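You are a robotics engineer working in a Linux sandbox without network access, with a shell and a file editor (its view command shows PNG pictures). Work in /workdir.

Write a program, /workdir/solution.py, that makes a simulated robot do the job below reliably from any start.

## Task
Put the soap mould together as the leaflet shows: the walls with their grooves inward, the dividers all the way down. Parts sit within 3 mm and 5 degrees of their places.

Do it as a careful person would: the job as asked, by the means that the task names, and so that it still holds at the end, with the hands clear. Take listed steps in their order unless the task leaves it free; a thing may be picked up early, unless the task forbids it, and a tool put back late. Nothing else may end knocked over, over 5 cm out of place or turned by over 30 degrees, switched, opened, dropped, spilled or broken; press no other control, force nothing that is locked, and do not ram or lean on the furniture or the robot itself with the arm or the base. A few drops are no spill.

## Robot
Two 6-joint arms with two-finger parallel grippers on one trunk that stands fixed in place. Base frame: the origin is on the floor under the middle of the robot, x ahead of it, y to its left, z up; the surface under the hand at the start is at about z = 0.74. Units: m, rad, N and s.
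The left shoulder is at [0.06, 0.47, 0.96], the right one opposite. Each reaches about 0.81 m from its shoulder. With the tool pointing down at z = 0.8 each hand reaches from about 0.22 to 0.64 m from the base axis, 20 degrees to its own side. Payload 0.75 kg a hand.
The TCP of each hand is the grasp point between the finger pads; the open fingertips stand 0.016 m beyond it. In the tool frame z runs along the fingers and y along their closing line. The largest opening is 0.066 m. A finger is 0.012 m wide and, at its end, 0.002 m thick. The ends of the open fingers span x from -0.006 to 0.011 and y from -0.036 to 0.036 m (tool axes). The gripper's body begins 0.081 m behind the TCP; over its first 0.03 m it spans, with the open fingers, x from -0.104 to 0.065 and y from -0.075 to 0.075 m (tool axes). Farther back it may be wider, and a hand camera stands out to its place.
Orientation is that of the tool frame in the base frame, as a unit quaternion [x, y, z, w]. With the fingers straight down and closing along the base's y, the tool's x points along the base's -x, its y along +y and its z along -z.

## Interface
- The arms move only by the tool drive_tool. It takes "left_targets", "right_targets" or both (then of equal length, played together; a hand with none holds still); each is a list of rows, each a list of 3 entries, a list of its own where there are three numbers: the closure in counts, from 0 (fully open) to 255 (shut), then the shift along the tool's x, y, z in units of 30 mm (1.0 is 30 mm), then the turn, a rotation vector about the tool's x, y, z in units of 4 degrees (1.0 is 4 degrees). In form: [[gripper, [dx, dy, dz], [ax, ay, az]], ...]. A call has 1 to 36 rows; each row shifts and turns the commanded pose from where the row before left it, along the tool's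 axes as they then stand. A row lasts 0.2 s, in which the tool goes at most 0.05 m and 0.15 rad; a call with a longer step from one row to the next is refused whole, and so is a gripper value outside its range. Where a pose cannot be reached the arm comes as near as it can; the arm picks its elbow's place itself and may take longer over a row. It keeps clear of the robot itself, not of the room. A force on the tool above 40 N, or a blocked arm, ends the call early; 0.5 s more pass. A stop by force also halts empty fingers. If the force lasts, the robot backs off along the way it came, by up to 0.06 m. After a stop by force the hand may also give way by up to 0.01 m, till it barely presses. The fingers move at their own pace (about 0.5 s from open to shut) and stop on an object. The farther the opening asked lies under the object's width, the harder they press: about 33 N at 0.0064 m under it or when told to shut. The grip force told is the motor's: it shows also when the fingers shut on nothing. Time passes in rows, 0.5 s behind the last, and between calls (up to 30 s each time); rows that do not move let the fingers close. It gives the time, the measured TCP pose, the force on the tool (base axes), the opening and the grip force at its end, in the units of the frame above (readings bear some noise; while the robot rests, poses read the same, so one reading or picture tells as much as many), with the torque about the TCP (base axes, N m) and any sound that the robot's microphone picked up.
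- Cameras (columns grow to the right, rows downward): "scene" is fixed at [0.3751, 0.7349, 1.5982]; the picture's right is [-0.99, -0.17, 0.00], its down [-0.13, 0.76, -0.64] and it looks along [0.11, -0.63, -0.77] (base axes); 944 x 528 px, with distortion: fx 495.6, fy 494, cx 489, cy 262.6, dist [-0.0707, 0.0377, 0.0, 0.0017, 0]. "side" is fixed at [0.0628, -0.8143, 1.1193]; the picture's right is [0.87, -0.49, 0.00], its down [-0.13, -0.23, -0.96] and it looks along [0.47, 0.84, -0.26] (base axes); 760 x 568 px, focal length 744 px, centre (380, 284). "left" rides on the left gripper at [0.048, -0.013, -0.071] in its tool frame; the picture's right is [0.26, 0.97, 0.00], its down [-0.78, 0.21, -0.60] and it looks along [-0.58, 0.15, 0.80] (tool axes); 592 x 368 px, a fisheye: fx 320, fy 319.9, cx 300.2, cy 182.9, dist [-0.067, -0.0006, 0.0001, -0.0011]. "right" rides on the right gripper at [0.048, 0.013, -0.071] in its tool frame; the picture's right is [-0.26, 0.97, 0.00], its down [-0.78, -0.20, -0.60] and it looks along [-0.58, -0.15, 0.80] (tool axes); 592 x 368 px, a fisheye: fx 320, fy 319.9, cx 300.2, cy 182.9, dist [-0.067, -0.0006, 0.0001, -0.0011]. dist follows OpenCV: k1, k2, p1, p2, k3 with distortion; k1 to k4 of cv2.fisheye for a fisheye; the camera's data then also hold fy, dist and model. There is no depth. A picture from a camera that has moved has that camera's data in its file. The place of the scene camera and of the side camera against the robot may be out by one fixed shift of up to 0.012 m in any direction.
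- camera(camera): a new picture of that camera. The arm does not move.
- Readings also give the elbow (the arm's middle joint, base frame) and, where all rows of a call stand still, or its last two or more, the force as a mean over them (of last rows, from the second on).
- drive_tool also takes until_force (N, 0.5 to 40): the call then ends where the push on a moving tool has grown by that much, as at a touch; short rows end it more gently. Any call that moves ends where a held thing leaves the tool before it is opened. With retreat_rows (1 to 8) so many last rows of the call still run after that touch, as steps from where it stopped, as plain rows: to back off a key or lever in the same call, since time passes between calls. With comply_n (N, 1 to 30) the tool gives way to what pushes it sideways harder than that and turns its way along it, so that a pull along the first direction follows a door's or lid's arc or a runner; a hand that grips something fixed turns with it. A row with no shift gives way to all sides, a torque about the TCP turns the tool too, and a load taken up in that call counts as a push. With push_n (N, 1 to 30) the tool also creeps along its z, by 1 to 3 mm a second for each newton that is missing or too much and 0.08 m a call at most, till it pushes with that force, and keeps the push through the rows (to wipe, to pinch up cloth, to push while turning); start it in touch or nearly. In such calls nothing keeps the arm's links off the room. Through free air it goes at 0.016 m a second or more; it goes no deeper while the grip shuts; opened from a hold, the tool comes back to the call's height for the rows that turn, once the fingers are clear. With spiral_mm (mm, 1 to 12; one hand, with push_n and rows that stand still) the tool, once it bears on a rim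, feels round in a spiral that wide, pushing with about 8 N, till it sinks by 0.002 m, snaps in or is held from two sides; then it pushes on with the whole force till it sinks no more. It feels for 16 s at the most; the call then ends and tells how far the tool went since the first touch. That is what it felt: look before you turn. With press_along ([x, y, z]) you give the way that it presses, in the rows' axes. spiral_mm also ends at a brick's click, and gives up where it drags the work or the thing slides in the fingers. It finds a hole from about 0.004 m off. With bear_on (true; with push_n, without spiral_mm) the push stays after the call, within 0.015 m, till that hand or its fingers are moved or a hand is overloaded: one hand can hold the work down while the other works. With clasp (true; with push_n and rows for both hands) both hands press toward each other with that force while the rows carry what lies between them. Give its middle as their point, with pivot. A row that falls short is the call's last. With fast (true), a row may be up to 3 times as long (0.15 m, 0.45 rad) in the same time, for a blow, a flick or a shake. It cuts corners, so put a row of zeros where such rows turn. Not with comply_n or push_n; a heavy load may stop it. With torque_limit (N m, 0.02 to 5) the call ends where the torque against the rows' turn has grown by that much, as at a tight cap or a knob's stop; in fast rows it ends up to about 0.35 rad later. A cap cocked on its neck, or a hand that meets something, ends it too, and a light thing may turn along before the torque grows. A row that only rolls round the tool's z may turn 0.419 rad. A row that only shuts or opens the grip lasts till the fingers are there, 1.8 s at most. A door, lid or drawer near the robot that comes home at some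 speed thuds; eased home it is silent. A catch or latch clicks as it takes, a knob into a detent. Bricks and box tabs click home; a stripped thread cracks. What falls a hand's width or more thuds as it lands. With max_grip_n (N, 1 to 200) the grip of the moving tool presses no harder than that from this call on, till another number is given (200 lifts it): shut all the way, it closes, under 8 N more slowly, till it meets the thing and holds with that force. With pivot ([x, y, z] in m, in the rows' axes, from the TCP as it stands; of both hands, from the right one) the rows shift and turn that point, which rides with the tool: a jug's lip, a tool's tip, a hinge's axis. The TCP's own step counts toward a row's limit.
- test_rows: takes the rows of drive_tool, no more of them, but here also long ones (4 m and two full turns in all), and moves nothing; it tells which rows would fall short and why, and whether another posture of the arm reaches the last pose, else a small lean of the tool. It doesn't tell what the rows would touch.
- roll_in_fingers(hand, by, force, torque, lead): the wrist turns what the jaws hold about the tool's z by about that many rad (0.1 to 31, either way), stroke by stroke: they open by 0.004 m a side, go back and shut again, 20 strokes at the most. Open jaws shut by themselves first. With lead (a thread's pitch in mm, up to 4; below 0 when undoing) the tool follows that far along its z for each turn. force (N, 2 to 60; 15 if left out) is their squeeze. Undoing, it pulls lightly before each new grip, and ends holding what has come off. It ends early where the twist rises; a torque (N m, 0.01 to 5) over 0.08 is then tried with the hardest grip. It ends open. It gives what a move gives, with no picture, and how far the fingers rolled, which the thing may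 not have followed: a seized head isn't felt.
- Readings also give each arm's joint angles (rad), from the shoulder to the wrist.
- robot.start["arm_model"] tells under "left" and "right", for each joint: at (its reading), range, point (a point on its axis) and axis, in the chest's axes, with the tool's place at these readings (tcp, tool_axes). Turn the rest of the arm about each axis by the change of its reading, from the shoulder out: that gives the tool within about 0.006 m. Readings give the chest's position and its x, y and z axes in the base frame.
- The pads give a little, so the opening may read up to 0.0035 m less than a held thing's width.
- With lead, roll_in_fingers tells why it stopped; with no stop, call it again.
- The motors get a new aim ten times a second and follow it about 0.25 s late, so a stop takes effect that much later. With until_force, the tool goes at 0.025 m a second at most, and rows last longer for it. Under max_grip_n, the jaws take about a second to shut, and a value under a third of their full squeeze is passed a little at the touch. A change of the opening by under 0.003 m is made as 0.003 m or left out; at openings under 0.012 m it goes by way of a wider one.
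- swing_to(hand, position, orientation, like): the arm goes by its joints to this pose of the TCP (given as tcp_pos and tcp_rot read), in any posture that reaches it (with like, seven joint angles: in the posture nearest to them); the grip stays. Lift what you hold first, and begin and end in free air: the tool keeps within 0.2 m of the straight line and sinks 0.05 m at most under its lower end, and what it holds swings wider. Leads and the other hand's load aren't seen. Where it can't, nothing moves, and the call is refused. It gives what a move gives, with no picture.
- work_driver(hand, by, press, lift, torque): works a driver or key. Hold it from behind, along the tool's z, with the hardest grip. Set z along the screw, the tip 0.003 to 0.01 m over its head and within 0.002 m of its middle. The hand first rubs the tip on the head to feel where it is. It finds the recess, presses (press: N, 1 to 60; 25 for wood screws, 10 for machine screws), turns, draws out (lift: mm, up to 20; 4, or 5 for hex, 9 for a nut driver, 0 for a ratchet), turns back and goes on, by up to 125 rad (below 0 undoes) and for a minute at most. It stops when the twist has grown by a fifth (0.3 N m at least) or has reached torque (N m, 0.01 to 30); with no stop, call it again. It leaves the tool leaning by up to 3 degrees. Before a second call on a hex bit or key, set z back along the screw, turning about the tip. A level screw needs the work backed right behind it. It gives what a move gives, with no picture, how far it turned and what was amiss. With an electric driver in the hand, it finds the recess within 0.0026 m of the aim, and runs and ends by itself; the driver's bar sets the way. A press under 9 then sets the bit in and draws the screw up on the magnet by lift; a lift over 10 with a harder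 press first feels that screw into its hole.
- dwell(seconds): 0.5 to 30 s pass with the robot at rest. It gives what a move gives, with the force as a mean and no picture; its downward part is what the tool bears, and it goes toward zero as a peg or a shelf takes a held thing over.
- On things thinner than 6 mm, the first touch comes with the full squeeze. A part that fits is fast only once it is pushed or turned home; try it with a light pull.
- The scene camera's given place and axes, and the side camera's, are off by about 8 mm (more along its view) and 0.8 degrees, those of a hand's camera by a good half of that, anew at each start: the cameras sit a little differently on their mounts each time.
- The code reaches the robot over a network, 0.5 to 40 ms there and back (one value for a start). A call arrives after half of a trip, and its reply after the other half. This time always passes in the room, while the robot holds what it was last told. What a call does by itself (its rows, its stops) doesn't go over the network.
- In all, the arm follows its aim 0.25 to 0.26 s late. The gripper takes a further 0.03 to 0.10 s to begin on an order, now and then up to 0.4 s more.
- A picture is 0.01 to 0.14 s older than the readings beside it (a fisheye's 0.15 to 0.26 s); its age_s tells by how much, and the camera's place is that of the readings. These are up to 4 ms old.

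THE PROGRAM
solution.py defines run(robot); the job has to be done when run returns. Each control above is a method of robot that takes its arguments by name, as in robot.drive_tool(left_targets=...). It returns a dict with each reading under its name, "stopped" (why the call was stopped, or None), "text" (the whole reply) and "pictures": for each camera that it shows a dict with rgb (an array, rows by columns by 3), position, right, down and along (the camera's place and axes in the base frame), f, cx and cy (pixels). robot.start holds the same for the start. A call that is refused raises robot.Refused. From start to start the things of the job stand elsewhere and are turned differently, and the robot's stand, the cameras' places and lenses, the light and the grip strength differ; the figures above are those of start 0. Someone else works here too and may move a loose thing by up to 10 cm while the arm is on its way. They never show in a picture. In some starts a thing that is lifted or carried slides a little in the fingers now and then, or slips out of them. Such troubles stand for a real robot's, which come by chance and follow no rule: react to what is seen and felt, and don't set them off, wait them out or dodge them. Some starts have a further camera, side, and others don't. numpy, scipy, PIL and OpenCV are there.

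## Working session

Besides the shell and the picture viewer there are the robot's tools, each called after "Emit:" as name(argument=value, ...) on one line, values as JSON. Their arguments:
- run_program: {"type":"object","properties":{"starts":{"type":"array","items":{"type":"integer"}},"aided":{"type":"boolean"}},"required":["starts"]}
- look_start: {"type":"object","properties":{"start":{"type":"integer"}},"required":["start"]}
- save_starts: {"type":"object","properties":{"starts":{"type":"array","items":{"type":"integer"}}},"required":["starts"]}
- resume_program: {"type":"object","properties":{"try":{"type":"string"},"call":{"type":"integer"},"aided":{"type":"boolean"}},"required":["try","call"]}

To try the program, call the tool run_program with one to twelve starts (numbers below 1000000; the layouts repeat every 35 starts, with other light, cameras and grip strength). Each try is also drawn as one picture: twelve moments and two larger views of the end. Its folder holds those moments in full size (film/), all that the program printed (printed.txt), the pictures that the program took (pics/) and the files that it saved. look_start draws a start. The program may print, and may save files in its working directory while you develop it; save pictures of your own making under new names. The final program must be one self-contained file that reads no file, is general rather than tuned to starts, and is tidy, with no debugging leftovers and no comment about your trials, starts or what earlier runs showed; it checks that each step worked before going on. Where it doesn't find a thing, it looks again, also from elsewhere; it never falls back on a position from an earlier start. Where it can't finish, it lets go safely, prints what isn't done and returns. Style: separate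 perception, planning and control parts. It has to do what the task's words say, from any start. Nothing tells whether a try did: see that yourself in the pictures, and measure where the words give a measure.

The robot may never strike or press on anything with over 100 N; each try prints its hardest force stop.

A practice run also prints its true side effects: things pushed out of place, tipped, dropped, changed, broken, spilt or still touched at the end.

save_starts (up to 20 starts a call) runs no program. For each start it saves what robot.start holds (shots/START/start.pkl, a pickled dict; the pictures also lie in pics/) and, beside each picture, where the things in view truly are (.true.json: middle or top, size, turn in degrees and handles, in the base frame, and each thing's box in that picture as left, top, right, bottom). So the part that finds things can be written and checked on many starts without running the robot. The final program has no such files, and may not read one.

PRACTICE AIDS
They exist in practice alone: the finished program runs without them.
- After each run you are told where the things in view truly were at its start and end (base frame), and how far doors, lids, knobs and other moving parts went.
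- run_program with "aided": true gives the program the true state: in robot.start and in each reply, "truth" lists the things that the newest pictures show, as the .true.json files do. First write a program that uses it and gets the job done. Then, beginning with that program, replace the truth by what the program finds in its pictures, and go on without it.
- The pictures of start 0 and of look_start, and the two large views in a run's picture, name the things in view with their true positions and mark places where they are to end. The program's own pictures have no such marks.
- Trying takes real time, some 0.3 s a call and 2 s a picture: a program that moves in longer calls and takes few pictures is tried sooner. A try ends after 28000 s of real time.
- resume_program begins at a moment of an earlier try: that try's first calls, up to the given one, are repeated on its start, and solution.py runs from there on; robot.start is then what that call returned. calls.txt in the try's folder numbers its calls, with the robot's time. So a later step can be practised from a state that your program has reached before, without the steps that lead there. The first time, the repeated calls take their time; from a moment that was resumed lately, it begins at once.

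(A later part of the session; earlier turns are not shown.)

```bash
cd /workdir; cat src/50_hands.py src/60_job.py
```

```text
# ============================================================================
# Control: moving the hands
# ============================================================================

class Trouble(Exception):
    """A step did not turn out as planned; the job looks round again and goes on from what it finds."""


class Hand:
    """One arm with its gripper and camera.

    The joints stick, so each rests short of its aim by a lag that depends on the way it last moved.
    The hand learns these lags and adds them to its aims."""

    LAGS = np.array([[-3, -36, 3, -2, -9, -5], [3, 8, 11, 3, 0, 4]]) * 1e-3     # moving down, moving up
    SLACK = np.array([2, 2.5, 4, 3, 4, 4]) * 1e-3       # a joint is not turned back for less than this
    RUN_UP = np.array([18, 30, 30, 22, 25, 22]) * 1e-3

    def __init__(self, name, start):
        self.name, self.arm = name, Arm(name, start)
        tool = tool_reading(start, name)
        self.calibration = Calibration(self.arm, inverse(tool) @ camera_pose(start["pictures"][name]))
        self.read(start)
        self.aim = self.arm.solve(tool)
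        self.home = self.arm.solve(pointing_down((0.30, 0.40 * self.arm.side, 1.0), -30 * DEG * self.arm.side))
        self.lags, self.learnt_at = self.LAGS.copy(), self.posture
        self.ways = np.ones(6, int)     # for each joint: 1 if it last moved up
        self.closure = 0
        self.load, self.width = None, 0.0       # the part that it holds, and how wide that is between the fingers
        self.correction = np.zeros(6)   # from the calibrated pose to the one last seen in a picture

    def read(self, readings):
        self.posture = self.arm.posture(readings)
        self.opening = readings[self.name + "_width"]
        self.force = np.array(readings[self.name + "_wrist_force"])

    @property
    def tool(self):
        return nudged(self.calibration.tool(self.posture), self.correction)

    def posture_for(self, tool):
        return self.calibration.posture(nudged(tool, -self.correction))

    def distance_to(self, tool):
        return np.linalg.norm(difference(tool, self.tool) * [1, 1, 0.5, 0.03, 0.03, 0.05])

    def line_to(self, tool, step):
        """The postures along a straight line to this pose."""
        start = self.tool
        way = difference(tool, start)
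        count = max(1, math.ceil(max(np.linalg.norm(way[:3]), 0.3 * np.linalg.norm(way[3:])) / step))
        path = np.array([self.posture_for(halfway(start, tool, k / count)) for k in range(1, count + 1)])
        if np.isnan(path).any() or (path < self.arm.low).any() or (path > self.arm.high).any():
            raise Trouble(f"the {self.name} hand cannot reach along a line")
        return path

    def run_up(self, tool):
        """Postures that come down to this pose with all joints sliding: only so do they stop where expected."""
        goal = self.posture_for(tool)
        down = goal - self.posture_for(shifted(tool, 20 * MM * UP))
        start = goal - np.where(down > -2e-3, 1, -1) * np.maximum(np.abs(down), self.RUN_UP)
        if np.isnan(start).any():
            raise Trouble(f"the {self.name} hand cannot reach so far")
        return np.r_[joint_line(self.posture, start, 0.04), np.linspace(start, goal, 7)]

    def aims_along(self, path, steady):
        """The aims that take the joints through these postures, after one that only takes up the lags.

        In a steady move a joint keeps the lag that it has, unless it has to turn back."""
        lag, last, runs, aims = self.aim - self.posture, self.posture, np.zeros(6), []
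        for posture in path:
            step = posture - last
            runs = np.where(step * runs < 0, 0, runs) + step
            ways = np.where(np.abs(runs) > self.SLACK, runs > 0, self.ways)
            anew = (ways != self.ways) | ((np.abs(runs) > self.SLACK) & (not steady))
            lag, self.ways = np.where(anew, self.lags[ways, range(6)], lag), ways
            if not aims:
                aims.append(self.aim + 0.8 * (last + lag - self.aim))
            aims.append(np.clip(posture + lag, self.arm.low + 0.005, self.arm.high - 0.005))
            last = posture
        return aims

    def learn_lags(self):
        """After a run-up: take over the lags, wholly in a new posture and in part in the same one."""
        share = 0.5 if np.abs(self.posture - self.learnt_at).max() < 0.1 else 0.9
        self.lags[self.ways, range(6)] += share * (self.aim - self.posture - self.lags[self.ways, range(6)])
        self.learnt_at = self.posture

    def row(self, start, end):
        step = inverse(self.arm.tool(start)) @ self.arm.tool(end)
        return [self.closure, (step[:3, 3] / 0.03).tolist(), (rotation_vector(step[:3, :3]) / (4 * DEG)).tolist()]

    def rows_needed(self, start, end):
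        way = difference(self.arm.tool(end), self.arm.tool(start))
        return max(1, math.ceil(max(np.linalg.norm(way[:3]) / 0.044, np.linalg.norm(way[3:]) / 0.135)))


class Motion:
    """Sends the hands' moves to the robot."""

    MOST_ROWS, REST_ROWS = 36, 2

    def __init__(self, robot):
        self.robot = robot
        self.hands = [Hand(name, robot.start) for name in ("left", "right")]
        self.aims_known = True

    def other(self, hand):
        return self.hands[hand is self.hands[0]]

    def read(self, reply):
        for hand in self.hands:
            hand.read(reply)
        return reply

    def drive(self, aims, **options):
        """Take each of these hands through its list of aims, and let them come to rest."""
        ways = {hand: [hand.aim] for hand in aims}
        for k in range(max(map(len, aims.values())) + self.REST_ROWS):
            ahead = [some[min(k, len(some) - 1)] for some in aims.values()]
            count = max(hand.rows_needed(ways[hand][-1], aim) for hand, aim in zip(aims, ahead))
            for way, aim in zip(ways.values(), ahead):
                way.extend(np.linspace(way[-1], aim, count + 1)[1:])
        for first in range(0, len(next(iter(ways.values()))) - 1, self.MOST_ROWS):
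            parts = {hand: way[first:first + self.MOST_ROWS + 1] for hand, way in ways.items()}
            rows = {hand.name + "_targets": [hand.row(a, b) for a, b in zip(part, part[1:])]
                    for hand, part in parts.items()}
            reply = self.read(self.robot.drive_tool(**rows, **options))
            for hand, part in parts.items():
                hand.aim = hand.posture if reply["stopped"] else part[-1]
            if reply["stopped"]:
                self.aims_known = False
                raise Trouble(f"a move was stopped: {reply['stopped']}")

    def follow(self, paths, steady=False):
        """Move each of these hands through its postures."""
        self.drive({hand: hand.aims_along(path, steady) for hand, path in paths.items()})

    def straight(self, goals, step=10 * MM):
        self.follow({hand: hand.line_to(tool, step) for hand, tool in goals.items()}, steady=True)

    def reach(self, goals, tolerance=1.5 * MM, tries=3):
        """Bring these hands down to poses in free air, again and again till their readings show them there."""
        for _ in range(tries):
            self.follow({hand: hand.run_up(tool) for hand, tool in goals.items()})
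            for hand in goals:
                hand.learn_lags()
            goals = {hand: tool for hand, tool in goals.items() if hand.distance_to(tool) > tolerance}
            if not goals:
                break

    def renew_aims(self):
        """A stop leaves the aims uncertain. With the hands in free air, give them outright."""
        for hand in [] if self.aims_known else self.hands:
            tool, angles = hand.arm.tool(hand.aim), np.zeros(7)
            angles[Arm.JOINTS] = hand.aim * hand.arm.sense
            self.read(self.robot.swing_to(hand=hand.name, position=tool[:3, 3].tolist(), like=angles.tolist(),
                                          orientation=Rotation.from_matrix(tool[:3, :3]).as_quat().tolist()))
        self.aims_known = True

    def relax(self, hands):
        """Take back the aims to where the hands have got to, so that they press on nothing."""
        self.drive({hand: list(np.linspace(hand.aim, hand.posture + hand.lags.mean(0), 4)[1:]) for hand in hands})

    def set_fingers(self, hands, opening):
        """Open the fingers this far; 0 shuts them on what lies between them."""
        closure = int(round(255 * (1 - opening / FULL_OPENING)))
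        if any(hand.closure != closure for hand in hands):
            for hand in hands:
                hand.closure = closure
            self.drive({hand: [hand.aim] * 2 for hand in hands})
# ============================================================================
# The job
# ============================================================================

class Job:
    """Puts the mould together, looking round anew whenever a step has not turned out as planned."""

    MOST_UNREST = 10        # setbacks with no part going in
    MOST_SETBACKS = 25
    MOST_TRANSFERS = 24     # between two setbacks

    def __init__(self, robot):
        self.steps = Steps(robot)
        self.scene, self.planner, self.hands = self.steps.scene, self.steps.planner, self.steps.hands

    def carry_out(self, transfer):
        if transfer.grasp is not None:
            self.steps.take(transfer)
        if transfer.goal is None:
            self.unload(transfer.hand)
        elif transfer.place is None:
            self.steps.set_down(transfer)
        else:
            Insertion(self.steps, transfer).run()
            self.planner.unrest = 0

    def unload(self, hand):
        """Bring the part that a hand holds into its place or onto the table."""
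        transfer = self.planner.for_load(hand)
        if np.isinf(transfer.cost):
            self.steps.lay_down(hand)
            raise Trouble(f"the {transfer.part} has to be taken in another way")
        self.carry_out(transfer)

    def put_right(self):
        """Deal with what a hand holds and with what has fallen."""
        for hand in self.hands:
            if hand.load is not None:
                self.unload(hand)
        for _ in range(self.MOST_TRANSFERS):
            transfer = self.planner.for_trouble()
            if transfer is None:
                break
            self.carry_out(transfer)

    def bring_base_near(self):
        for _ in range(self.MOST_TRANSFERS):
            stations = Stations(self.planner)
            if stations.well_placed():
                return
            slide = stations.best_slide()
            if slide.obstacles:
                transfer = cheapest(self.planner.aside(self.planner.picks(part), self.planner.places_for(part), slide.poses[-1],
                                                       slide.swept(self.scene.base)) for part in slide.obstacles)
                if np.isinf(transfer.cost):
                    raise Trouble(f"the {transfer.part} cannot be set aside")
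                self.carry_out(transfer)
            else:
                self.steps.slide_base(*Handles(self.planner).best(slide.poses))
        raise Trouble("the base does not come within reach")

    def can_go_on_without(self, lost):
        """A lost part may show once a hand is empty or its neighbours are gone; before that, looking again is tried."""
        loaded = any(hand.load is not None for hand in self.hands)
        return self.steps.eyes.calibrated and self.scene.base not in lost and bool(self.planner.open_places()) \
            and (loaded or self.planner.unrest > 2)

    def work(self):
        """One pass, from a look round to the end of the job. True if the look round showed nothing left to do."""
        lost = self.steps.look_round()
        if lost and not self.can_go_on_without(lost):
            raise Trouble("not found: " + ", ".join(map(str, lost)))
        if not self.planner.open_places():
            return True
        self.put_right()
        if lost and self.planner.unrest <= 2:
            return False
        if self.planner.open_places():
            self.bring_base_near()
        for _ in range(self.MOST_TRANSFERS):
            if not self.planner.open_places():
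                break
            self.carry_out(self.planner.for_step())
            self.put_right()
        return False

    def give_up(self):
        """Set down what is held, get clear and tell what is left to do."""
        try:
            self.steps.withdraw()
            for hand in self.hands:
                if hand.load is not None:
                    self.steps.lay_down(hand)
            self.steps.park_both()
        except Exception as trouble:
            print(f"Could not get clear: {trouble}")
        print("Not in place: " + (", ".join(str(part) for part in self.scene.parts if part.place is None) or "unsure"))

    def run(self):
        troubled = False
        for _ in range(self.MOST_SETBACKS):
            try:
                if troubled:
                    self.steps.withdraw()
                troubled = False
                if self.work():
                    return print("The mould is complete.")
            except Exception as trouble:
                print(f"Setback: {trouble}")
                troubled, self.planner.unrest = True, self.planner.unrest + 1
                if self.planner.unrest >= self.MOST_UNREST:
                    break
        self.give_up()


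def run(robot):
    Job(robot).run()
```

```bash
cd /workdir; cat src/44_station.py dev/hook.py
```

```text
# ============================================================================
# Planning: sliding the base to where both hands reach all of it
# ============================================================================

def base_at(ways):
    """Poses of the base for rows of (x, y, yaw)."""
    return flat_pose(ways[..., 0], ways[..., 1], TABLE_Z, ways[..., 2])


class Slide:
    """A way for the base, and the walls that stand in it."""

    def __init__(self, poses, obstacles, cost):
        self.poses, self.obstacles, self.cost = poses, obstacles, cost

    def swept(self, base):
        return np.any([Ground.outline(base.corners(where), 8 * MM) for where in self.poses], 0)


class Stations:
    """Chooses where the base is to stand and how it gets there."""

    NEAR_EDGE = 0.198
    ROOM = 16 * MM
    OUTLINE = lattice(BASE.bounds[0], BASE.bounds[1] * [1, 1, 0], 14 * MM)

    def __init__(self, planner):
        self.planner, self.scene = planner, planner.scene
        rim = self.OUTLINE[(np.abs(self.OUTLINE[:, :2]) > BASE.bounds[1, :2] - 1e-6).any(1)]
        self.rim = np.unique(rim, axis=0)
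        self.bare = Terrain(self.scene, ())
        self.picks = {shape: self.pick_costs(shape) for shape in GRASPS}
        self.rows, self.costs = self.candidates()

    def pick_costs(self, shape):
        """For each hand and grasp: the cost of getting the parts of a shape, walls also by way of the table."""
        costs = [self.planner.picks(part).costs for part in self.planner.free_parts(shape)]
        costs = np.array([some for some in costs if shape.colour == WALL or np.isfinite(some).any()] or [np.zeros((2, 1))])
        if shape.colour == PLASTIC:
            return costs.max(0)
        detour = np.where(costs.min(2, keepdims=True) < Planner.DETOUR, Planner.DETOUR / 3, Planner.DETOUR)
        return np.minimum(costs, GRASPS[shape].costs + detour).mean(0)

    def cost(self, base):
        """How awkward it is to fill the empty places with the base at this pose."""
        return sum((self.picks[place.shape][:, None] + self.planner.place_costs(
            place, base, self.bare, GRASPS[place.shape].poses)).min() for step in self.planner.open_places() for place in step)

    def candidates(self):
        """Rows of (x, y, yaw) near the robot, and their costs."""
        rows = []
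        for y, yaw in itertools.product(np.arange(0.02, 0.075, 0.01), np.array([-6, 0, 6, 90]) * DEG):
            rows.append((self.NEAR_EDGE - (self.rim @ about_z(yaw)[0]).min(), y, yaw))
        costs = np.array([self.cost(base_at(np.array(row))) for row in rows])
        best = np.argsort(costs)[:(costs < costs.min() + 4).sum()]
        return np.array(rows)[best], costs[best]

    def well_placed(self):
        return self.cost(self.scene.base.pose) < self.costs.min(initial=np.inf) + 4.5

    def distances(self):
        """Maps of the distance from what must stay, and from each wall that stands on the table."""
        scene = self.scene
        walls = [thing for thing in scene.standing() if thing.shape.colour == WALL]
        fixed = (scene.tall > 0) | (Ground.POINTS[..., 0] < self.NEAR_EDGE - self.ROOM - Ground.STEP)
        for thing in scene.group(scene.rack):
            fixed |= Ground.outline(thing.corners())
        return walls, [ndimage.distance_transform_edt(~cells) * Ground.STEP
                       for cells in [fixed] + [Ground.outline(wall.corners()) for wall in walls]]

    def ways(self, start, end):
        """The straight way, and ways that do all their turning at one spot: each as four corners."""
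        ways = [np.linspace(start, end, 4)]
        for x, y in itertools.product(np.arange(0.31, 0.56, 0.03), np.arange(-0.15, 0.16, 0.03)):
            ways.append([start, (x, y, start[2]), (x, y, end[2]), end])
        return np.array(ways)

    def best_slide(self):
        """The best way to a good station; its obstacles have to be set aside first."""
        start = np.r_[self.scene.base.pose[:2, 3], yaw_of(self.scene.base.pose)]
        walls, distances = self.distances()
        wanted = [min(self.ROOM, chart[Ground.cells(carry(base_at(start), self.rim))].min() - 3 * MM) for chart in distances]
        best = Slide(None, [], np.inf)
        for station, cost in zip(self.rows, self.costs):
            if cost > best.cost:
                break
            corners = self.ways(start, np.r_[station[:2], start[2] + wrap(station[2] - start[2], math.pi)])
            rows = np.linspace(corners[:, :-1], corners[:, 1:], 10, axis=2).reshape(len(corners), -1, 3)
            cells = Ground.cells(carry(base_at(rows), self.rim))
            gaps = np.array([chart[cells].min(2) for chart in distances])
            blocked = gaps.min(2) < np.array(wanted)[:, None]
            lengths = (np.linalg.norm(np.diff(corners, axis=1) * [1, 1, 0.2], axis=2)).sum(1)
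            tight = np.where(blocked[..., None], 0, np.maximum(30 * MM - gaps, 0))[1:].sum(0).mean(1)
            costs = np.where(blocked[0], np.inf, cost + 4 * blocked.sum(0) + 10 * lengths + 100 * tight)
            way = costs.argmin()
            if costs[way] < best.cost:
                steps = [np.linspace(a, b, 2 + int(np.linalg.norm((b - a) * [1, 1, 0.2]) / (12 * MM)))[1:]
                         for a, b in zip(corners[way], corners[way, 1:]) if np.abs(b - a).max() > 1e-3]
                best = Slide(base_at(np.concatenate([[start]] + steps)),
                             [wall for wall, hit in zip(walls, blocked[1:, way]) if hit], costs[way])
        if best.poses is None:
            raise Trouble("the base cannot be slid within reach")
        return best


class Handles:
    """Chooses how the two hands hold the base along a way: by its pins, or by the side walls that sit on them."""

    def __init__(self, planner):
        scene = planner.scene
        self.hands, self.terrain, self.whims = planner.hands, planner.terrain(scene.group(scene.base)), planner.whims
        walls = [part for part in scene.group(scene.base) if part.shape is SIDE_WALL]
        tilts, choices = np.array([0, 12, 24, 33]) * DEG, []
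        for pin in PINS:
            if not any(wall.seat[1, 3] * pin[1] > 0 for wall in walls):
                choices += [(pointing_down(pin - 10 * MM * UP, yaw, tilt), PIN_WIDTH, tilt)
                            for yaw, tilt in itertools.product(np.arange(24) * 15 * DEG, tilts)]
        for wall in walls:
            terrain = planner.terrain([wall])
            for x, yaw, tilt in itertools.product((-PIN_X, -CELL / 2, CELL / 2, PIN_X), (0, math.pi), tilts):
                grasp = wall.seat @ pointing_down((x, 0, wall.shape.height - 20 * MM), yaw, tilt)
                if terrain.admits(scene.base.pose @ grasp, wall.shape.thickness + PLAY):
                    choices.append((grasp, wall.shape.thickness, tilt))
        self.poses, self.widths, self.tilts = map(np.array, zip(*choices))

    def options(self, hand, poses):
        """For each grasp: how many of the poses it can follow, and its cost up to each of them."""
        tools = poses[None] @ self.poses[:, None]
        costs = strain(hand, tools, HOVER / 2)
        costs[:, 0] = strain(hand, tools[:, 0], HOVER)
        costs += (self.tilts[:, None] / (30 * DEG)) ** 2 + 0.3 * self.whims((len(costs), 1))
        # A pin creeps out of the fingers unless it is drawn along their closing line.
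        across = (np.diff(tools[..., :3, 3], axis=1) * unit(np.cross(tools[:, 1:, :3, 1], UP))).sum(2)
        costs[:, 1:] += (np.abs(across).cumsum(1) / (5 * self.widths[:, None])) ** 2
        roll = hand.calibration.posture(tools)[..., 5]
        costs[:, 1:][np.abs(np.diff(roll)) > 1] = np.inf
        reached = np.isfinite(np.maximum.accumulate(costs, 1))
        costs[reached] = np.where(self.terrain.admits(tools[reached], PIN_WIDTH + PLAY), costs[reached], np.inf)
        return np.maximum.accumulate(costs, 1)

    def best(self, poses):
        """For both hands the grasp and its handle's width, and the first part of the way, which they can follow."""
        left, right = (self.options(hand, poses) for hand in self.hands)
        wrists = carry(self.poses, [[0, 0, -0.12]])[:, 0]
        crowding = (0.25 / (np.linalg.norm(wrists[:, None] - wrists, axis=2) + 1e-3)) ** 6
        for end in [*range(len(poses) - 1, 2, -2), min(2, len(poses) - 1)]:
            costs = left[:, end, None] + right[:, end] + crowding
            for pair in np.argsort(costs, axis=None)[:120:3]:
                chosen = list(np.unravel_index(pair, costs.shape))
                if costs.flat[pair] < 9 and self.keep_apart(self.poses[chosen], poses[:end + 1]):
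                    return dict(zip(self.hands, self.poses[chosen])), self.widths[chosen], poses[:end + 1]
        raise Trouble("the hands cannot both hold the base")

    def keep_apart(self, grasps, poses):
        for where in poses[::-4]:
            a, b = (arm_points(hand, [hand.calibration.posture(where @ grasp)]) for hand, grasp in zip(self.hands, grasps))
            if not apart(a, b, 50 * MM):
                return False
        return True


# ---- development harness ----
import pickle as _pickle, traceback as _tb, time as _time, os as _os
np.set_printoptions(precision=2, suppress=True, linewidth=200)
_F=[None]; _R=[None]; _N=[0]
def note(*a): print('[%d]'%(len(_R[0].log)-1),*a,file=_F[0],flush=True)
class Rec:
    def __init__(s, robot):
        s.r=robot; s.log=[('start',{},robot.start)]; s.Refused=robot.Refused; s.start=robot.start
    def __getattr__(s,n):
        def f(**k):
            o=getattr(s.r,n)(**k); s.log.append((n,k,o))
            if o.get('stopped'): note('STOPPED',o['stopped'])
            for l in o['text'].split('\n'):
                if 'sound' in l.lower() or 'hear' in l.lower(): note('SOUND',l[:200])
            return o
        return f
    def save(s):
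        def small(n,o):
            P={c:dict(d,rgb=cv2.imencode('.jpg',np.asarray(d['rgb'])[:,:,:3],[cv2.IMWRITE_JPEG_QUALITY,96,cv2.IMWRITE_JPEG_SAMPLING_FACTOR,cv2.IMWRITE_JPEG_SAMPLING_FACTOR_444])[1].tobytes()) for c,d in (o.get('pictures') or {}).items() if n in('start','camera')}
            return dict(o,pictures=P)
        _pickle.dump([(n,k,small(n,o)) for n,k,o in s.log],open('log.pkl','wb'))
def _draw(view,edges,scale=1.5):
    im=cv2.resize(view.picture.rgb.astype(np.uint8),None,fx=scale,fy=scale,interpolation=cv2.INTER_CUBIC)
    b=cv2.resize(view.picture.blind,im.shape[1::-1])>0; im[b]=im[b]//4*3+np.array([0,0,40],np.uint8)
    if edges is not None and len(edges):
        miss,sure=edges.misses(1.0); uv=view.project(edges.world())
        for p,m,s in zip(uv,miss,sure):
            cv2.circle(im,tuple(np.rint(((p+.5)*scale-.5)*16).astype(int)),14,(0,0,255) if s>.4 and abs(m)<1.2 else (255,0,255),-1,cv2.LINE_AA,4)
    return im
def _wrap(cls,name,before=None,after=None):
    f=getattr(cls,name)
    def g(self,*a,**k):
        if before: before(self,*a,**k)
        r=f(self,*a,**k)
        if after: after(self,r,*a,**k)
        return r
    setattr(cls,name,g)
_LAST=[None]
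_wrap(Fit,'solve_warily',after=lambda s,r,*a,**k:_LAST.__setitem__(0,s))
_wrap(Fit,'solve',after=lambda s,r,*a,**k:_LAST.__setitem__(0,s))
_look0=Eyes.look
def _look(self,hands,wanted,*a,**k):
    try: return _look0(self,hands,wanted,*a,**k)
    finally:
        f=_LAST[0]; n=len(_R[0].log)-1
        cv2.imwrite('look%03d.jpg'%n,np.hstack([_draw(v,e) for v,e in zip(f.views,f.edges)])[:,:,::-1],[cv2.IMWRITE_JPEG_QUALITY,92])
        note('  look',' '.join('%s %d/%d'%(str(t)[:5],*f.support(self.scene.group(t))) for t in wanted),'corr',' '.join('%s%s'%(h.name[0],np.round(h.correction[:3]*1000,1)) for h in hands))
Eyes.look=_look
def _desc(t):
    g=t.grasp
    return '%s %s %s c%.1f'%(t.hand.name,t.part,PLACES.index(t.place) if t.place else 'ASIDE %s'%t.goal[:2,3] if t.goal is not None else 'EDGE',t.cost)+(' off%.0f tilt%.0f lean%.0f'%(carry(g.pose,PAD)[0]*1000,math.asin(g.pose[0,2])/DEG,np.linalg.norm(difference(g.target,g.pose)[3:])/DEG) if g else '')+(' MEET %s %s'%(t.meeting[:3,3],_eul(t.meeting)) if t.meeting is not None else '')
def _eul(p): return Rotation.from_matrix(p[:3,:3]).as_euler('ZYX',degrees=True).round()
_wrap(Steps,'take',before=lambda s,t:note('TAKE',_desc(t)),after=lambda s,r,t:note('  taken w%.1f'%(t.hand.opening*1000),'grip',(inverse(t.part.seat)-t.grasp.pose)[:3,3]*1000))
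_wrap(Planner,'for_load',after=lambda s,r,h:note('ONWARD',_desc(r)))
_wrap(Eyes,'survey',after=lambda s,r,v:note('  surveyed',*['LOOSE %s %s %s'%(p,np.round(carry(p.pose,p.shape.bounds.mean(0))*1000),_eul(p.pose)) for p in s.scene.parts if p.loose]))
_wrap(Finder,'find',before=lambda s,t:note('  find',t) if s.scene.floor.any() else 0)
_wrap(Steps,'slide_base',before=lambda s,g,b,w:note('SLIDE',b,w[0][:2,3],'%.0f'%(yaw_of(w[0])/DEG),'->',w[-1][:2,3],'%.0f'%(yaw_of(w[-1])/DEG)),after=lambda s,r,g,b,w:note('  slid, off by',(s.scene.base.pose-w[-1])[:2,3]*1000,'%.1f'%(wrap(yaw_of(s.scene.base.pose)-yaw_of(w[-1]))/DEG)))
_wrap(Steps,'close_in',after=lambda s,r,h,g,w,l:note('  closed in',difference(w.pose@g.target,h.tool)[:3]@(w.pose@g.target)[:3,:3]*1000,'rot',difference(w.pose@g.target,h.tool)[3:]@(w.pose@g.target)[:3,:3]/DEG))
_wrap(Steps,'look_round',before=lambda s:note('LOOK ROUND'))
def _il(s,r,*a):
    g=difference(inverse(s.part.seat),vars(s).setdefault('g0',s.transfer.grasp.pose if s.transfer.grasp else inverse(s.part.seat))); f=_LAST[0]; sp=f.spread(s.part,s.base,s.part.shape.bounds*[1,0,0]).max(0)
    note('    miss x%.1f y%.1f,%.1f z%.1f,%.1f'%(r[0,0]*1000,*(r[:,1]*1000),*((r[:,2]-s.entry)*1000)),'roll%.1f'%(math.asin((inverse(s.seat)@s.part.pose)[2,1])/DEG),'grip',np.round(g[:3]*1000,1),np.round(g[3:]/DEG,1),'sd',sp*1000,'F',np.round(s.hand.force))
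_wrap(Insertion,'look',after=_il)
_wrap(Insertion,'run',after=lambda s,r:note('  PLACED',np.round(s.misses()*1000,1).tolist()))
_reach0=Motion.reach
def _reach(self,goals,*a,**k):
    L={h:[] for h in goals}; f0=self.follow
    def f(paths,**k):
        f0(paths,**k)
        for h in paths: L[h].append(np.round(difference(h.tool,goals[h])[:3]*1000,1).tolist()); _Q.append((h.name,h.load and h.load.shape.name,h.posture,h.aim,paths[h][-1],h.ways,h.lags.copy()))
    self.follow=f
    try: _reach0(self,goals,*a,**k)
    finally: del self.follow
    for h in L: note('      reach',h.name[0],str(L[h]).replace(' ',''))
_Q=[]
Motion.reach=_reach
_wrap(Insertion,'wiggle',before=lambda s:note('    WIGGLE'))
_wrap(Insertion,'draw_out',before=lambda s:note('    DRAW OUT'))
_print=print
def print(*a,**k):
    if 'file' not in k:
        note('PRINT',*a)
        if __import__('sys').exc_info()[0]: note(''.join(_tb.format_exc().splitlines(True)[-9:]))
    _print(*a,**k)
_run0=run
def run(robot):
    _R[0]=r=Rec(robot); _F[0]=open('notes.txt','w'); t0=_time.time()
    try: _run0(r)
    except Exception as e: note('EXC',_tb.format_exc()); print('EXC',repr(e))
    finally:
        note('real %.0f s, cpu %.0f s'%(_time.time()-t0,_time.process_time())); r.save(); _pickle.dump(_Q,open('lags.pkl','wb'))
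def _state(eyes):
    sc=eyes.scene; T=sc.things; H=eyes.hands
    def car(t): return None if t.carrier is None else ('h',H.index(t.carrier)) if t.carrier in H else ('t',T.index(t.carrier))
    return dict(things=[dict(pose=t.pose.copy(),carrier=car(t),seat=None if t.seat is None else t.seat.copy(),place=PLACES.index(t.place) if t.place else None,**{k:v for k,v in vars(t).items() if isinstance(v,(bool,int,float))}) for t in T],
        hands=[dict(offsets=h.calibration.offsets.copy(),mount=h.calibration.mount.copy(),correction=h.correction.copy(),aim=h.aim.copy(),lags=h.lags.copy(),ways=h.ways.copy(),closure=h.closure,width=h.width,cast=eyes.latest[h].cast if h in eyes.latest else None) for h in H],
        calibrated=eyes.calibrated,floor=np.packbits(sc.floor),tall=np.uint8(sc.tall*800))
_S={}
_wrap(Eyes,'look',before=lambda s,hands,wanted,*a,**k:_S.__setitem__(len(_R[0].log)+len(hands),dict(_state(s),kind='look',lookers=[s.hands.index(h) for h in hands],wanted=[s.scene.things.index(t) for t in wanted])))
_wrap(Eyes,'survey',before=lambda s,views,*a,**k:_S.__setitem__(len(_R[0].log)-1,dict(_state(s),kind='survey',count=len(views))))
_run1=run
def run(robot):
    try: _run1(robot)
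    finally: _pickle.dump(_S,open('states.pkl','wb'))
```

```bash
cd /workdir; cat dev/n.sh dev/q6.py; grep -n -E "SLIDE|slid|STOPPED|PRINT" runs/022_start34/notes.txt runs/022_start5/notes.txt | cut -c1-220; grep -n "PLAY\b" src/*.py | head -5; grep -n "^PINS\|PIN_\w* *=\|^PIN" src/*.py
```

```text
#!/bin/bash
# n.sh START [grep pattern]
d=$(ls -d /workdir/runs/*_start$1 | tail -1); echo $d
if [ -n "$2" ]; then grep -E "$2" $d/notes.txt; else grep -vE '^ ' $d/notes.txt; fi
exec(open('/workdir/dev/off.py').read())
r=Run(sys.argv[1])
for n in map(int,sys.argv[2].split(',')):
    st=r.steps(n); sc=st.scene; print('look',n,'base',sc.base.pose[:2,3]*1000,yaw_of(sc.base.pose)/DEG)
    for h in st.hands:
        g=inverse(sc.base.pose)@h.tool; p=carry(g,PAD); pin=PINS[np.linalg.norm(PINS-p,axis=1).argmin()]
        print('  ',h.name,'pin',pin*1000,'pad-pin in tool',(p-pin+10*MM*UP)@g[:3,:3]*1000,'closing yaw %.0f'%(math.atan2(h.tool[1,1],h.tool[0,1])/DEG),'tilt %.0f'%(math.acos(-h.tool[2,2])/DEG))
    k=n+1
    while r.L[k][0]=='drive_tool':
        o=r.L[k][2]; st.motion.read(o); b=[t for t in r.truth(k) if 'base' in t['name']]
        print('   ',k,len(r.L[k][1].get('left_targets',[])),*['%s %s F%s w%.1f g%.0f'%(h.name[0],np.round(carry(h.tool,PAD)*1000),np.round(h.force),h.opening*1000,o[h.name+'_grip_force']) for h in st.hands],b and (b[0]['centre'][:2],b[0]['yaw']),'STOP' if o['stopped'] else '')
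        k+=1
        if o['stopped']: break
runs/022_start34/notes.txt:3:[35] SLIDE [0.01 0.01] [ 0.43 -0.04] 111 -> [ 0.4  -0.02] 180
runs/022_start34/notes.txt:11:[55] STOPPED stopped in row 5 (right hand): the force on the tool passed its limit at 40 N (the readings are from after the stop); the commanded pose is now the measured one
runs/022_start34/notes.txt:12:[55] PRINT Setback: a move was stopped: stopped in row 5 (right hand): the force on the tool passed its limit at 40 N (the readings are from after the stop); the commanded pose is now the me
runs/022_start34/notes.txt:13:[55]   File "solution.py", line 2519, in slide_base
runs/022_start34/notes.txt:25:[98] SLIDE [0.01 0.01] [ 0.43 -0.05] 122 -> [0.35 0.03] 180
runs/022_start34/notes.txt:34:[125]   slid, off by [ 0.96 -3.69] -2.7
runs/022_start34/notes.txt:210:[487] PRINT Setback: the short divider is not all the way down
runs/022_start34/notes.txt:223:[524] PRINT The mould is complete.
runs/022_start5/notes.txt:10:[57] SLIDE [0.01 0.01] [ 0.58 -0.13] 99 -> [ 0.44 -0.02] 149
runs/022_start5/notes.txt:18:[76] STOPPED stopped in row 5 (left hand): the held thing left the tool; the commanded pose is now the measured one
runs/022_start5/notes.txt:19:[76] PRINT Setback: a move was stopped: stopped in row 5 (left hand): the held thing left the tool; the commanded pose is now the measured one
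runs/022_start5/notes.txt:20:[76]   File "solution.py", line 2519, in slide_base
runs/022_start5/notes.txt:32:[119] SLIDE [0.01 0.01] [ 0.54 -0.1 ] 108 -> [0.35 0.04] 180
runs/022_start5/notes.txt:40:[136] STOPPED stopped in row 8 (left hand): the held thing left the tool; the commanded pose is now the measured one
runs/022_start5/notes.txt:41:[136] PRINT Setback: a move was stopped: stopped in row 8 (left hand): the held thing left the tool; the commanded pose is now the measured one
runs/022_start5/notes.txt:42:[136]   File "solution.py", line 2519, in slide_base
runs/022_start5/notes.txt:54:[179] SLIDE [0.01 0.01] [ 0.53 -0.1 ] 110 -> [0.35 0.04] 180
runs/022_start5/notes.txt:62:[196] STOPPED stopped in row 4 (left hand): the held thing left the tool; the commanded pose is now the measured one
runs/022_start5/notes.txt:63:[196] PRINT Setback: a move was stopped: stopped in row 4 (left hand): the held thing left the tool; the commanded pose is now the measured one
runs/022_start5/notes.txt:64:[196]   File "solution.py", line 2519, in slide_base
runs/022_start5/notes.txt:76:[239] SLIDE [0.01 0.01] [ 0.52 -0.08] 111 -> [0.35 0.04] 180
runs/022_start5/notes.txt:84:[256] STOPPED stopped in row 4 (left hand): the held thing left the tool; the commanded pose is now the measured one
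runs/022_start5/notes.txt:85:[256] PRINT Setback: a move was stopped: stopped in row 4 (left hand): the held thing left the tool; the commanded pose is now the measured one
runs/022_start5/notes.txt:86:[256]   File "solution.py", line 2519, in slide_base
runs/022_start5/notes.txt:98:[299] SLIDE [0.01 0.01] [ 0.49 -0.06] 115 -> [0.35 0.04] 180
runs/022_start5/notes.txt:106:[318] STOPPED stopped in row 5 (right hand): the held thing left the tool; the commanded pose is now the measured one
runs/022_start5/notes.txt:107:[318] PRINT Setback: a move was stopped: stopped in row 5 (right hand): the held thing left the tool; the commanded pose is now the measured one
runs/022_start5/notes.txt:108:[318]   File "solution.py", line 2519, in slide_base
runs/022_start5/notes.txt:120:[361] SLIDE [0.01 0.01] [ 0.41 -0.01] 142 -> [0.35 0.04] 180
runs/022_start5/notes.txt:129:[387]   slid, off by [-0.28 -2.92] -2.5
runs/022_start5/notes.txt:246:[634] PRINT Setback: the short divider is not where it was
runs/022_start5/notes.txt:305:[796] PRINT The mould is complete.
src/42_transfers.py:6:PLAY = 16 * MM          # how much wider than a thing the fingers are opened
src/42_transfers.py:42:    def __init__(self, width, frames, offsets, best=(0, 0), leans=(0,), sink=0.0, play=PLAY):
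src/42_transfers.py:129:        giver, taker = [carry(self.grip, self.gripper(width + PLAY))], self.gripper(self.grasps.opening)
src/44_station.py:122:                if terrain.admits(scene.base.pose @ grasp, wall.shape.thickness + PLAY):
src/44_station.py:138:        costs[reached] = np.where(self.terrain.admits(tools[reached], PIN_WIDTH + PLAY), costs[reached], np.inf)
src/20_parts.py:10:PIN_X, PIN_Y, PIN_TOP, PIN_WIDTH = 92 * MM, 92 * MM, 50 * MM, 8 * MM
src/24_mould.py:20:PINS = np.array([(i * PIN_X, j * PIN_Y, PIN_TOP) for i in (-1, 1) for j in (-1, 1)])
```

```bash
cd /workdir; cat src/20_parts.py src/24_mould.py
```

```text
# ============================================================================
# Models: the parts. A part's frame has its origin in the middle of its foot,
# x along its length and z up; a wall's grooves open toward its -y.
# ============================================================================

TABLE, WALL, BOARD, PLASTIC, DARK = range(5)        # classes of colour
TABLE_Z = 0.74
PLATFORM_X, PLATFORM_Z = 0.178, 0.82    # front and top of the plate that carries the arms
BASE_TOP = 28 * MM
PIN_X, PIN_Y, PIN_TOP, PIN_WIDTH = 92 * MM, 92 * MM, 50 * MM, 8 * MM
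SIDE_Y, END_X, CELL = 89 * MM, 125.5 * MM, 60 * MM     # where walls and dividers stand on the base
BREADTH = 44.5 * MM     # of all parts, from foot to top, tabs aside
RACK_X, RACK_FLOOR = np.array([-69, -23, 23, 69]) * MM, 6 * MM


class Shape:
    """A solid, given in millimetres: boxes that block the view, and points along its edges."""

    SPACING = 2.0

    def __init__(self, name, colour, rounding=0.0):
        self.name, self.colour, self.rounding = name, colour, rounding * MM
        self.boxes, self.samples, self.labels = [], [], []

    def box(self, low, high):
        self.boxes.append((low, high))

    def line(self, a, b, face_a, face_b):
        """An edge between two faces, which are given by their normals."""
        a, b = np.array(a, float), np.array(b, float)
        length = np.linalg.norm(b - a)
        count, number = max(1, round(length / self.SPACING)), len(self.labels)
        for share in (np.arange(count) + 0.5) / count:
            self.samples.append((a + share * (b - a), (b - a) / length, face_a, face_b))
            self.labels.append((number, count, length / count, 0))

    def hole(self, centre, radius, count=12):
        """The rim of a hole in a top face."""
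        for angle in np.arange(count) * 2 * math.pi / count:
            out = np.array([math.cos(angle), math.sin(angle), 0])
            self.samples.append((centre + radius * out, np.cross(UP, out), UP, -out))
            self.labels.append((len(self.labels), count, 2 * math.pi * radius / count, 1))

    def prism(self, outline, low, high, axes=(0, 1, 2)):
        """The edges of an anticlockwise outline that is drawn out along the last of the axes."""
        def point(u, v, w):
            out = np.zeros(3)
            out[list(axes)] = u, v, w
            return out

        outline = np.array(outline, float)
        outward = [point(v, -u, 0) for u, v in unit(np.roll(outline, -1, 0) - outline)]
        for i in range(len(outline)):
            a, b = outline[i - 1], outline[i]
            self.line(point(*a, low), point(*b, low), point(0, 0, -1), outward[i - 1])
            self.line(point(*a, high), point(*b, high), point(0, 0, 1), outward[i - 1])
            self.line(point(*b, low), point(*b, high), outward[i - 1], outward[i])

    def insets(self, sight):
        """From each point of the sharp edges to where the rounded ones show, when they are seen from these directions."""
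        corner = self.normal_a + self.normal_b
        grazed = unit(np.cross(self.tangents, sight))
        grazed *= np.sign((grazed * corner).sum(1, keepdims=True))
        crease = np.minimum((sight * self.normal_a).sum(1), (sight * self.normal_b).sum(1)) > 0.1
        return self.rounding * (np.where(crease[:, None], unit(corner * [1, 1, 0.45]), grazed) - corner)

    def finished(self):
        self.boxes = np.array(self.boxes, float) * MM
        self.bounds = np.array([self.boxes[:, 0].min(0), self.boxes[:, 1].max(0)])
        self.length, self.thickness, self.height = self.bounds[1] - self.bounds[0]
        points, self.tangents, self.normal_a, self.normal_b = np.array(self.samples, float).reshape(-1, 4, 3).swapaxes(0, 1)
        edge, self.edge_size, lengths, self.rim = np.array(self.labels).reshape(-1, 4).T
        self.points, self.lengths, self.edge = points * MM, lengths * MM, edge.astype(int)
        return self


def wall_shape(name, length, thickness, grooves, holes=()):
    shape, a, b, height = Shape(name, WALL), length / 2, thickness / 2, 45
    outline, start = [(-a, -b)], -a
    for x, width, depth in grooves:
        left, right = x - width / 2, x + width / 2
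        outline += [(left, -b), (left, depth - b), (right, depth - b), (right, -b)]
        shape.box((start, -b, 0), (left, b, height))
        start = right
    shape.box((start, -b, 0), (a, b, height))
    shape.box((-a, depth - b, 0), (a, b, height))
    shape.notches = np.array([(x, depth / 2 - b, height) for x, width, _ in grooves if width < 10]) * MM
    shape.prism(outline + [(a, -b), (a, b), (-a, b)], 0, height)
    for x in holes:
        shape.hole(np.array([x, (PIN_Y - SIDE_Y) / MM, height]), 4.45)
    return shape.finished()


def base_shape():
    shape, a, b, feet, top = Shape("base", BOARD, rounding=1.5), 155, 108, 4, BASE_TOP / MM
    shape.prism([(-a, -b), (a, -b), (a, b), (-a, b)], feet, top)
    shape.box((-a, -b, feet), (a, b, top))
    for x, y in itertools.product((-PIN_X / MM, PIN_X / MM), (-PIN_Y / MM, PIN_Y / MM)):
        shape.box((x - 4, y - 4, top), (x + 4, y + 4, PIN_TOP / MM))
    return shape.finished()


def long_divider_shape():
    shape, a, height, slot, depth = Shape("long divider", PLASTIC), 122.1, 44.2, 2.9, 23.2
    outline, start = [(-a, 0), (a, 0), (a, height)], a
    for x in (CELL / MM, 0, -CELL / MM):
        outline += [(x + slot, height), (x + slot, height - depth), (x - slot, height - depth), (x - slot, height)]
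        shape.box((x + slot, -2, 0), (start, 2, height))
        start = x - slot
    shape.box((-a, -2, 0), (start, 2, height))
    shape.box((-a, -2, 0), (a, 2, height - depth))
    shape.prism(outline + [(-a, height)], -2, 2, (0, 2, 1))
    return shape.finished()


def short_divider_shape():
    shape, a, height, slot, depth = Shape("short divider", PLASTIC), 82.5, 44.5, 2.95, 23.3
    tab_foot, tab_top, top = 38.4, 28.5, 61.5
    half = [(slot, depth), (slot, 0), (a, 0), (a, height), (tab_foot, height), (tab_top, top)]
    shape.prism(half + [(-x, z) for x, z in half[::-1]], -2, 2, (0, 2, 1))
    shape.box((-a, -2, 0), (-slot, 2, height))
    shape.box((slot, -2, 0), (a, 2, height))
    for x, z in ((tab_top, top), ((tab_top + tab_foot) / 2, (top + height) / 2)):
        shape.box((-x, -2, depth), (x, 2, z))
    return shape.finished()


def rack_shape():
    shape, a, b, rail, floor, top = Shape("rack", BOARD), 87, 52, 13.6, RACK_FLOOR / MM, 28
    shape.box((-a, -b, 0), (a, b, floor))
    cuts = [-a] + [x / MM + k * 2.8 for x in RACK_X for k in (-1, 1)] + [a]
    for k in (-1, 1):
        near, far = sorted((k * b, k * (b - rail)))
        for start, end in zip(cuts[::2], cuts[1::2]):
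            shape.box((start, near, 0), (end, far, top))
            shape.line((start, near, top), (end, near, top), UP, (0, -1, 0))
            shape.line((start, far, top), (end, far, top), UP, (0, 1, 0))
        shape.line((-a, k * b, 0), (a, k * b, 0), -UP, (0, k, 0))
        shape.line((k * a, -b, 0), (k * a, b, 0), -UP, (k, 0, 0))
        shape.line((k * a, rail - b, floor), (k * a, b - rail, floor), UP, (k, 0, 0))
        for j in (-1, 1):
            shape.line((j * a, near, top), (j * a, far, top), UP, (j, 0, 0))
            shape.line((j * a, k * b, 0), (j * a, k * b, top), (j, 0, 0), (0, k, 0))
    return shape.finished()


def platform_shape():
    """The plate that carries the arms, a little enlarged."""
    shape = Shape("platform", DARK)
    shape.box((-600, -900, TABLE_Z / MM), (PLATFORM_X / MM + 10, 900, PLATFORM_Z / MM + 4))
    return shape.finished()


BASE, RACK, PLATFORM = base_shape(), rack_shape(), platform_shape()
LONG_DIVIDER, SHORT_DIVIDER = long_divider_shape(), short_divider_shape()
END_WALL = wall_shape("end wall", 165, 15, [(0, 5.8, 5)])
SIDE_WALL = wall_shape("side wall", 292, 22, holes=(-PIN_X / MM, PIN_X / MM), grooves=[
    (x / MM, 16.8 if abs(x) == END_X else 5.8, 6) for x in (-END_X, -CELL, 0, CELL, END_X)])
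# ============================================================================
# Models: the finished mould, in the leaflet's order
# ============================================================================

class Place:
    """Where a part belongs on the base. 'entry' is how far above its seat it starts to engage."""

    def __init__(self, shape, x, y, yaw, entry):
        self.shape, self.entry = shape, entry
        turns = (0,) if shape.colour == WALL else (0, math.pi)
        self.seats = np.array([flat_pose(x, y, BASE_TOP, yaw + turn) for turn in turns])


STEPS = [
    [Place(SIDE_WALL, 0, SIDE_Y, 0, PIN_TOP - BASE_TOP), Place(SIDE_WALL, 0, -SIDE_Y, math.pi, PIN_TOP - BASE_TOP)],
    [Place(END_WALL, k * END_X, 0, -k * math.pi / 2, SIDE_WALL.height) for k in (1, -1)],
    [Place(LONG_DIVIDER, 0, 0, 0, END_WALL.height)],
    [Place(SHORT_DIVIDER, k * CELL, 0, math.pi / 2, SIDE_WALL.height) for k in (1, 0, -1)]]
PLACES = [place for step in STEPS for place in step]
PINS = np.array([(i * PIN_X, j * PIN_Y, PIN_TOP) for i in (-1, 1) for j in (-1, 1)])
RACK_SEATS = [(SHORT_DIVIDER if k else LONG_DIVIDER, flat_pose(x, 0, RACK_FLOOR, math.pi / 2))
              for k, x in enumerate(RACK_X)]
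```

```bash
cd /workdir; sed -n 10,22p runs/022_start5/notes.txt | cut -c1-200;  sed -n 32,40p runs/022_start5/notes.txt | cut -c1-200; python3 dev/q6.py 022_start5 72,132,192,252,314,374 2>&1 | cut -c1-200; python3 dev/q6.py 022_start34 50,111 | cut -c1-200
```

```text
[57] SLIDE [0.01 0.01] [ 0.58 -0.13] 99 -> [ 0.44 -0.02] 149
[63]   look base 246/265 corr l[ 0.8  0.6 -1. ] r[-0.4 -1.2 -1.4]
[66]       reach l [[0.6,-1.4,0.5],[-1.1,0.4,0.1]]
[66]       reach r [[-0.7,1.9,-1.5],[-0.2,0.2,1.1]]
[69]   look base 176/187 corr l[ 0.7  1.5 -0.8] r[-0.8 -0.8 -0.2]
[70]       reach l [[-0.8,0.1,1.0]]
[70]       reach r [[-0.1,0.0,1.3]]
[73]   look base 148/155 corr l[ 1.3  0.4 -0.6] r[-0.9 -0.3 -0.1]
[76] STOPPED stopped in row 5 (left hand): the held thing left the tool; the commanded pose is now the measured one
[76] PRINT Setback: a move was stopped: stopped in row 5 (left hand): the held thing left the tool; the commanded pose is now the measured one
[76]   File "solution.py", line 2519, in slide_base
    self.motion.follow(paths)
    ~~~~~~~~~~~~~~~~~~^^^^^^^
[119] SLIDE [0.01 0.01] [ 0.54 -0.1 ] 108 -> [0.35 0.04] 180
[124]   look base 171/171 corr l[ 0.1  1.1 -2.4] r[-0.  -1.2 -1.3]
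[127]       reach l [[0.4,3.6,-12.7],[-1.2,0.4,-0.7]]
[127]       reach r [[-1.9,-3.3,-9.0],[-0.3,-1.1,-0.2]]
[130]   look base 101/102 corr l[ 0.9  0.3 -1. ] r[-0.8 -0.1 -0.8]
[131]       reach l [[-1.0,0.2,0.1]]
[131]       reach r [[-0.5,0.1,-0.7]]
[134]   look base 85/85 corr l[ 1.   0.3 -0.6] r[-1.3  0.3 -0.2]
[136] STOPPED stopped in row 8 (left hand): the held thing left the tool; the commanded pose is now the measured one
Traceback (most recent call last):
  File "/workdir/dev/q6.py", line 4, in <module>
    st=r.steps(n); sc=st.scene; print('look',n,'base',sc.base.pose[:2,3]*1000,yaw_of(sc.base.pose)/DEG)
  File "<string>", line 21, in steps
KeyError: 72Traceback (most recent call last):
  File "/workdir/dev/q6.py", line 4, in <module>
    st=r.steps(n); sc=st.scene; print('look',n,'base',sc.base.pose[:2,3]*1000,yaw_of(sc.base.pose)/DEG)
  File "<string>", line 21, in steps
KeyError: 50
```

```bash
cd /workdir; grep -n "look base" runs/022_start5/notes.txt | head -24 | cut -c1-60 | tr '\n' ';'; echo; python3 dev/q6.py 022_start5 73,134,194,254,314 2>&1 | cut -c1-200; grep -n "look base" runs/022_start34/notes.txt | head -8 | cut -c1-60 | tr '\n' ';'
```

```text
11:[63]   look base 246/265 corr l[ 0.8  0.6 -1. ] r[-0.4 -1;14:[69]   look base 176/187 corr l[ 0.7  1.5 -0.8] r[-0.8 -0;17:[73]   look base 148/155 corr l[ 1.3  0.4 -0.6] r[-0.9 -0;33:[124]   look base 171/171 corr l[ 0.1  1.1 -2.4] r[-0.  -;36:[130]   look base 101/102 corr l[ 0.9  0.3 -1. ] r[-0.8 -;39:[134]   look base 85/85 corr l[ 1.   0.3 -0.6] r[-1.3  0.;55:[184]   look base 207/208 corr l[ 0.3  0.7 -1.9] r[-0.1 -;58:[189]   look base 103/104 corr l[ 1.   0.3 -1.3] r[-0.9  ;61:[193]   look base 86/86 corr l[ 1.   0.3 -0.6] r[-1.4  0.;77:[244]   look base 208/208 corr l[ 0.6  1.1 -1.8] r[-0.3 -;80:[249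]   look base 100/100 corr l[ 1.   0.4 -0.9] r[-1.1 -;83:[253]   look base 86/86 corr l[ 1.1  0.4 -0.7] r[-1.5  0.;99:[304]   look base 206/206 corr l[ 0.5  1.6 -1.6] r[-0.3 -;102:[309]   look base 99/100 corr l[ 1.   0.6 -1.3] r[-0.9 -;105:[313]   look base 86/86 corr l[ 1.4  0.7 -1. ] r[-1.2  0;121:[366]   look base 376/378 corr l[ 0.   0.7 -2.4] r[-0.2 ;124:[371]   look base 313/324 corr l[ 0.   0.8 -2.6] r[-0.1 ;127:[376]   look base 262/264 corr l[ 0.2  0.4 -2.4] r[-0.3 ;128:[387]   look base 267/279 corr l[ 0.4  0.7 -2. ] r[ 0.  ;
look 73 base [ 579.64 -132.06] 99.48943503721513
   left pin [92. 92. 50.] pad-pin in tool [ 0.06 -0.82 -0.68] closing yaw 10 tilt 33
   right pin [-92.  92.  50.] pad-pin in tool [ 0.38 -0.21 -0.95] closing yaw 70 tilt 0
    74 4 l [473. -56. 780.] F[-5.  5.  4.] w7.7 g30 r [ 503. -237.  781.] F[3. 0. 6.] w7.7 g29 ([0.579, -0.137], 99.0) 
    75 9 l [435. -43. 780.] F[15. -9. -0.] w7.7 g29 r [ 491. -225.  781.] F[-2. -4. -7.] w7.7 g29 ([0.552, -0.117], 106.0) 
    76 9 l [386. -48. 781.] F[-3.  4.  0.] w0.0 g20 r [ 485. -220.  781.] F[1. 1. 3.] w7.7 g29 ([0.543, -0.11], 107.0) STOP
look 134 base [ 543.58 -103.91] 107.61070292218149
   left pin [92. 92. 50.] pad-pin in tool [ 0.31 -1.23  0.27] closing yaw -13 tilt 24
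   right pin [-92.  92.  50.] pad-pin in tool [ 0.82 -0.86  1.18] closing yaw 48 tilt 0
    135 4 l [428. -44. 779.] F[ 6. -5.  7.] w7.7 g29 r [ 482. -219.  779.] F[3. 0. 4.] w7.7 g29 ([0.542, -0.11], 107.0) 
    136 8 l [386. -43. 775.] F[ 0. -1.  0.] w0.0 g22 r [ 473. -211.  776.] F[1. 0. 5.] w7.7 g29 ([0.53, -0.101], 109.0) STOP
Traceback (most recent call last):
  File "/workdir/dev/q6.py", line 4, in <module>
    st=r.steps(n); sc=st.scene; print('look',n,'base',sc.base.pose[:2,3]*1000,yaw_of(sc.base.pose)/DEG)
  File "<string>", line 21, in steps
KeyError: 194
4:[40]   look base 369/381 corr l[ 0.3  0.5 -0.4] r[ 0.1 -0.;7:[46]   look base 332/334 corr l[ 0.1  0.6 -1.5] r[-0.1 -0.;10:[52]   look base 251/259 corr l[ 0.1  0.8 -2.2] r[-0.2 -0;26:[103]   look base 333/335 corr l[ 0.6  0.9 -1.5] r[-0.7 -;29:[109]   look base 318/320 corr l[ 0.6  1.2 -2.5] r[-0.7 -;32:[113]   look base 272/274 corr l[ 0.6  1.3 -2.4] r[-0.6 -;33:[125]   look base 240/246 corr l[-0.2  0.9 -2.3] r[-0.1 -;
```

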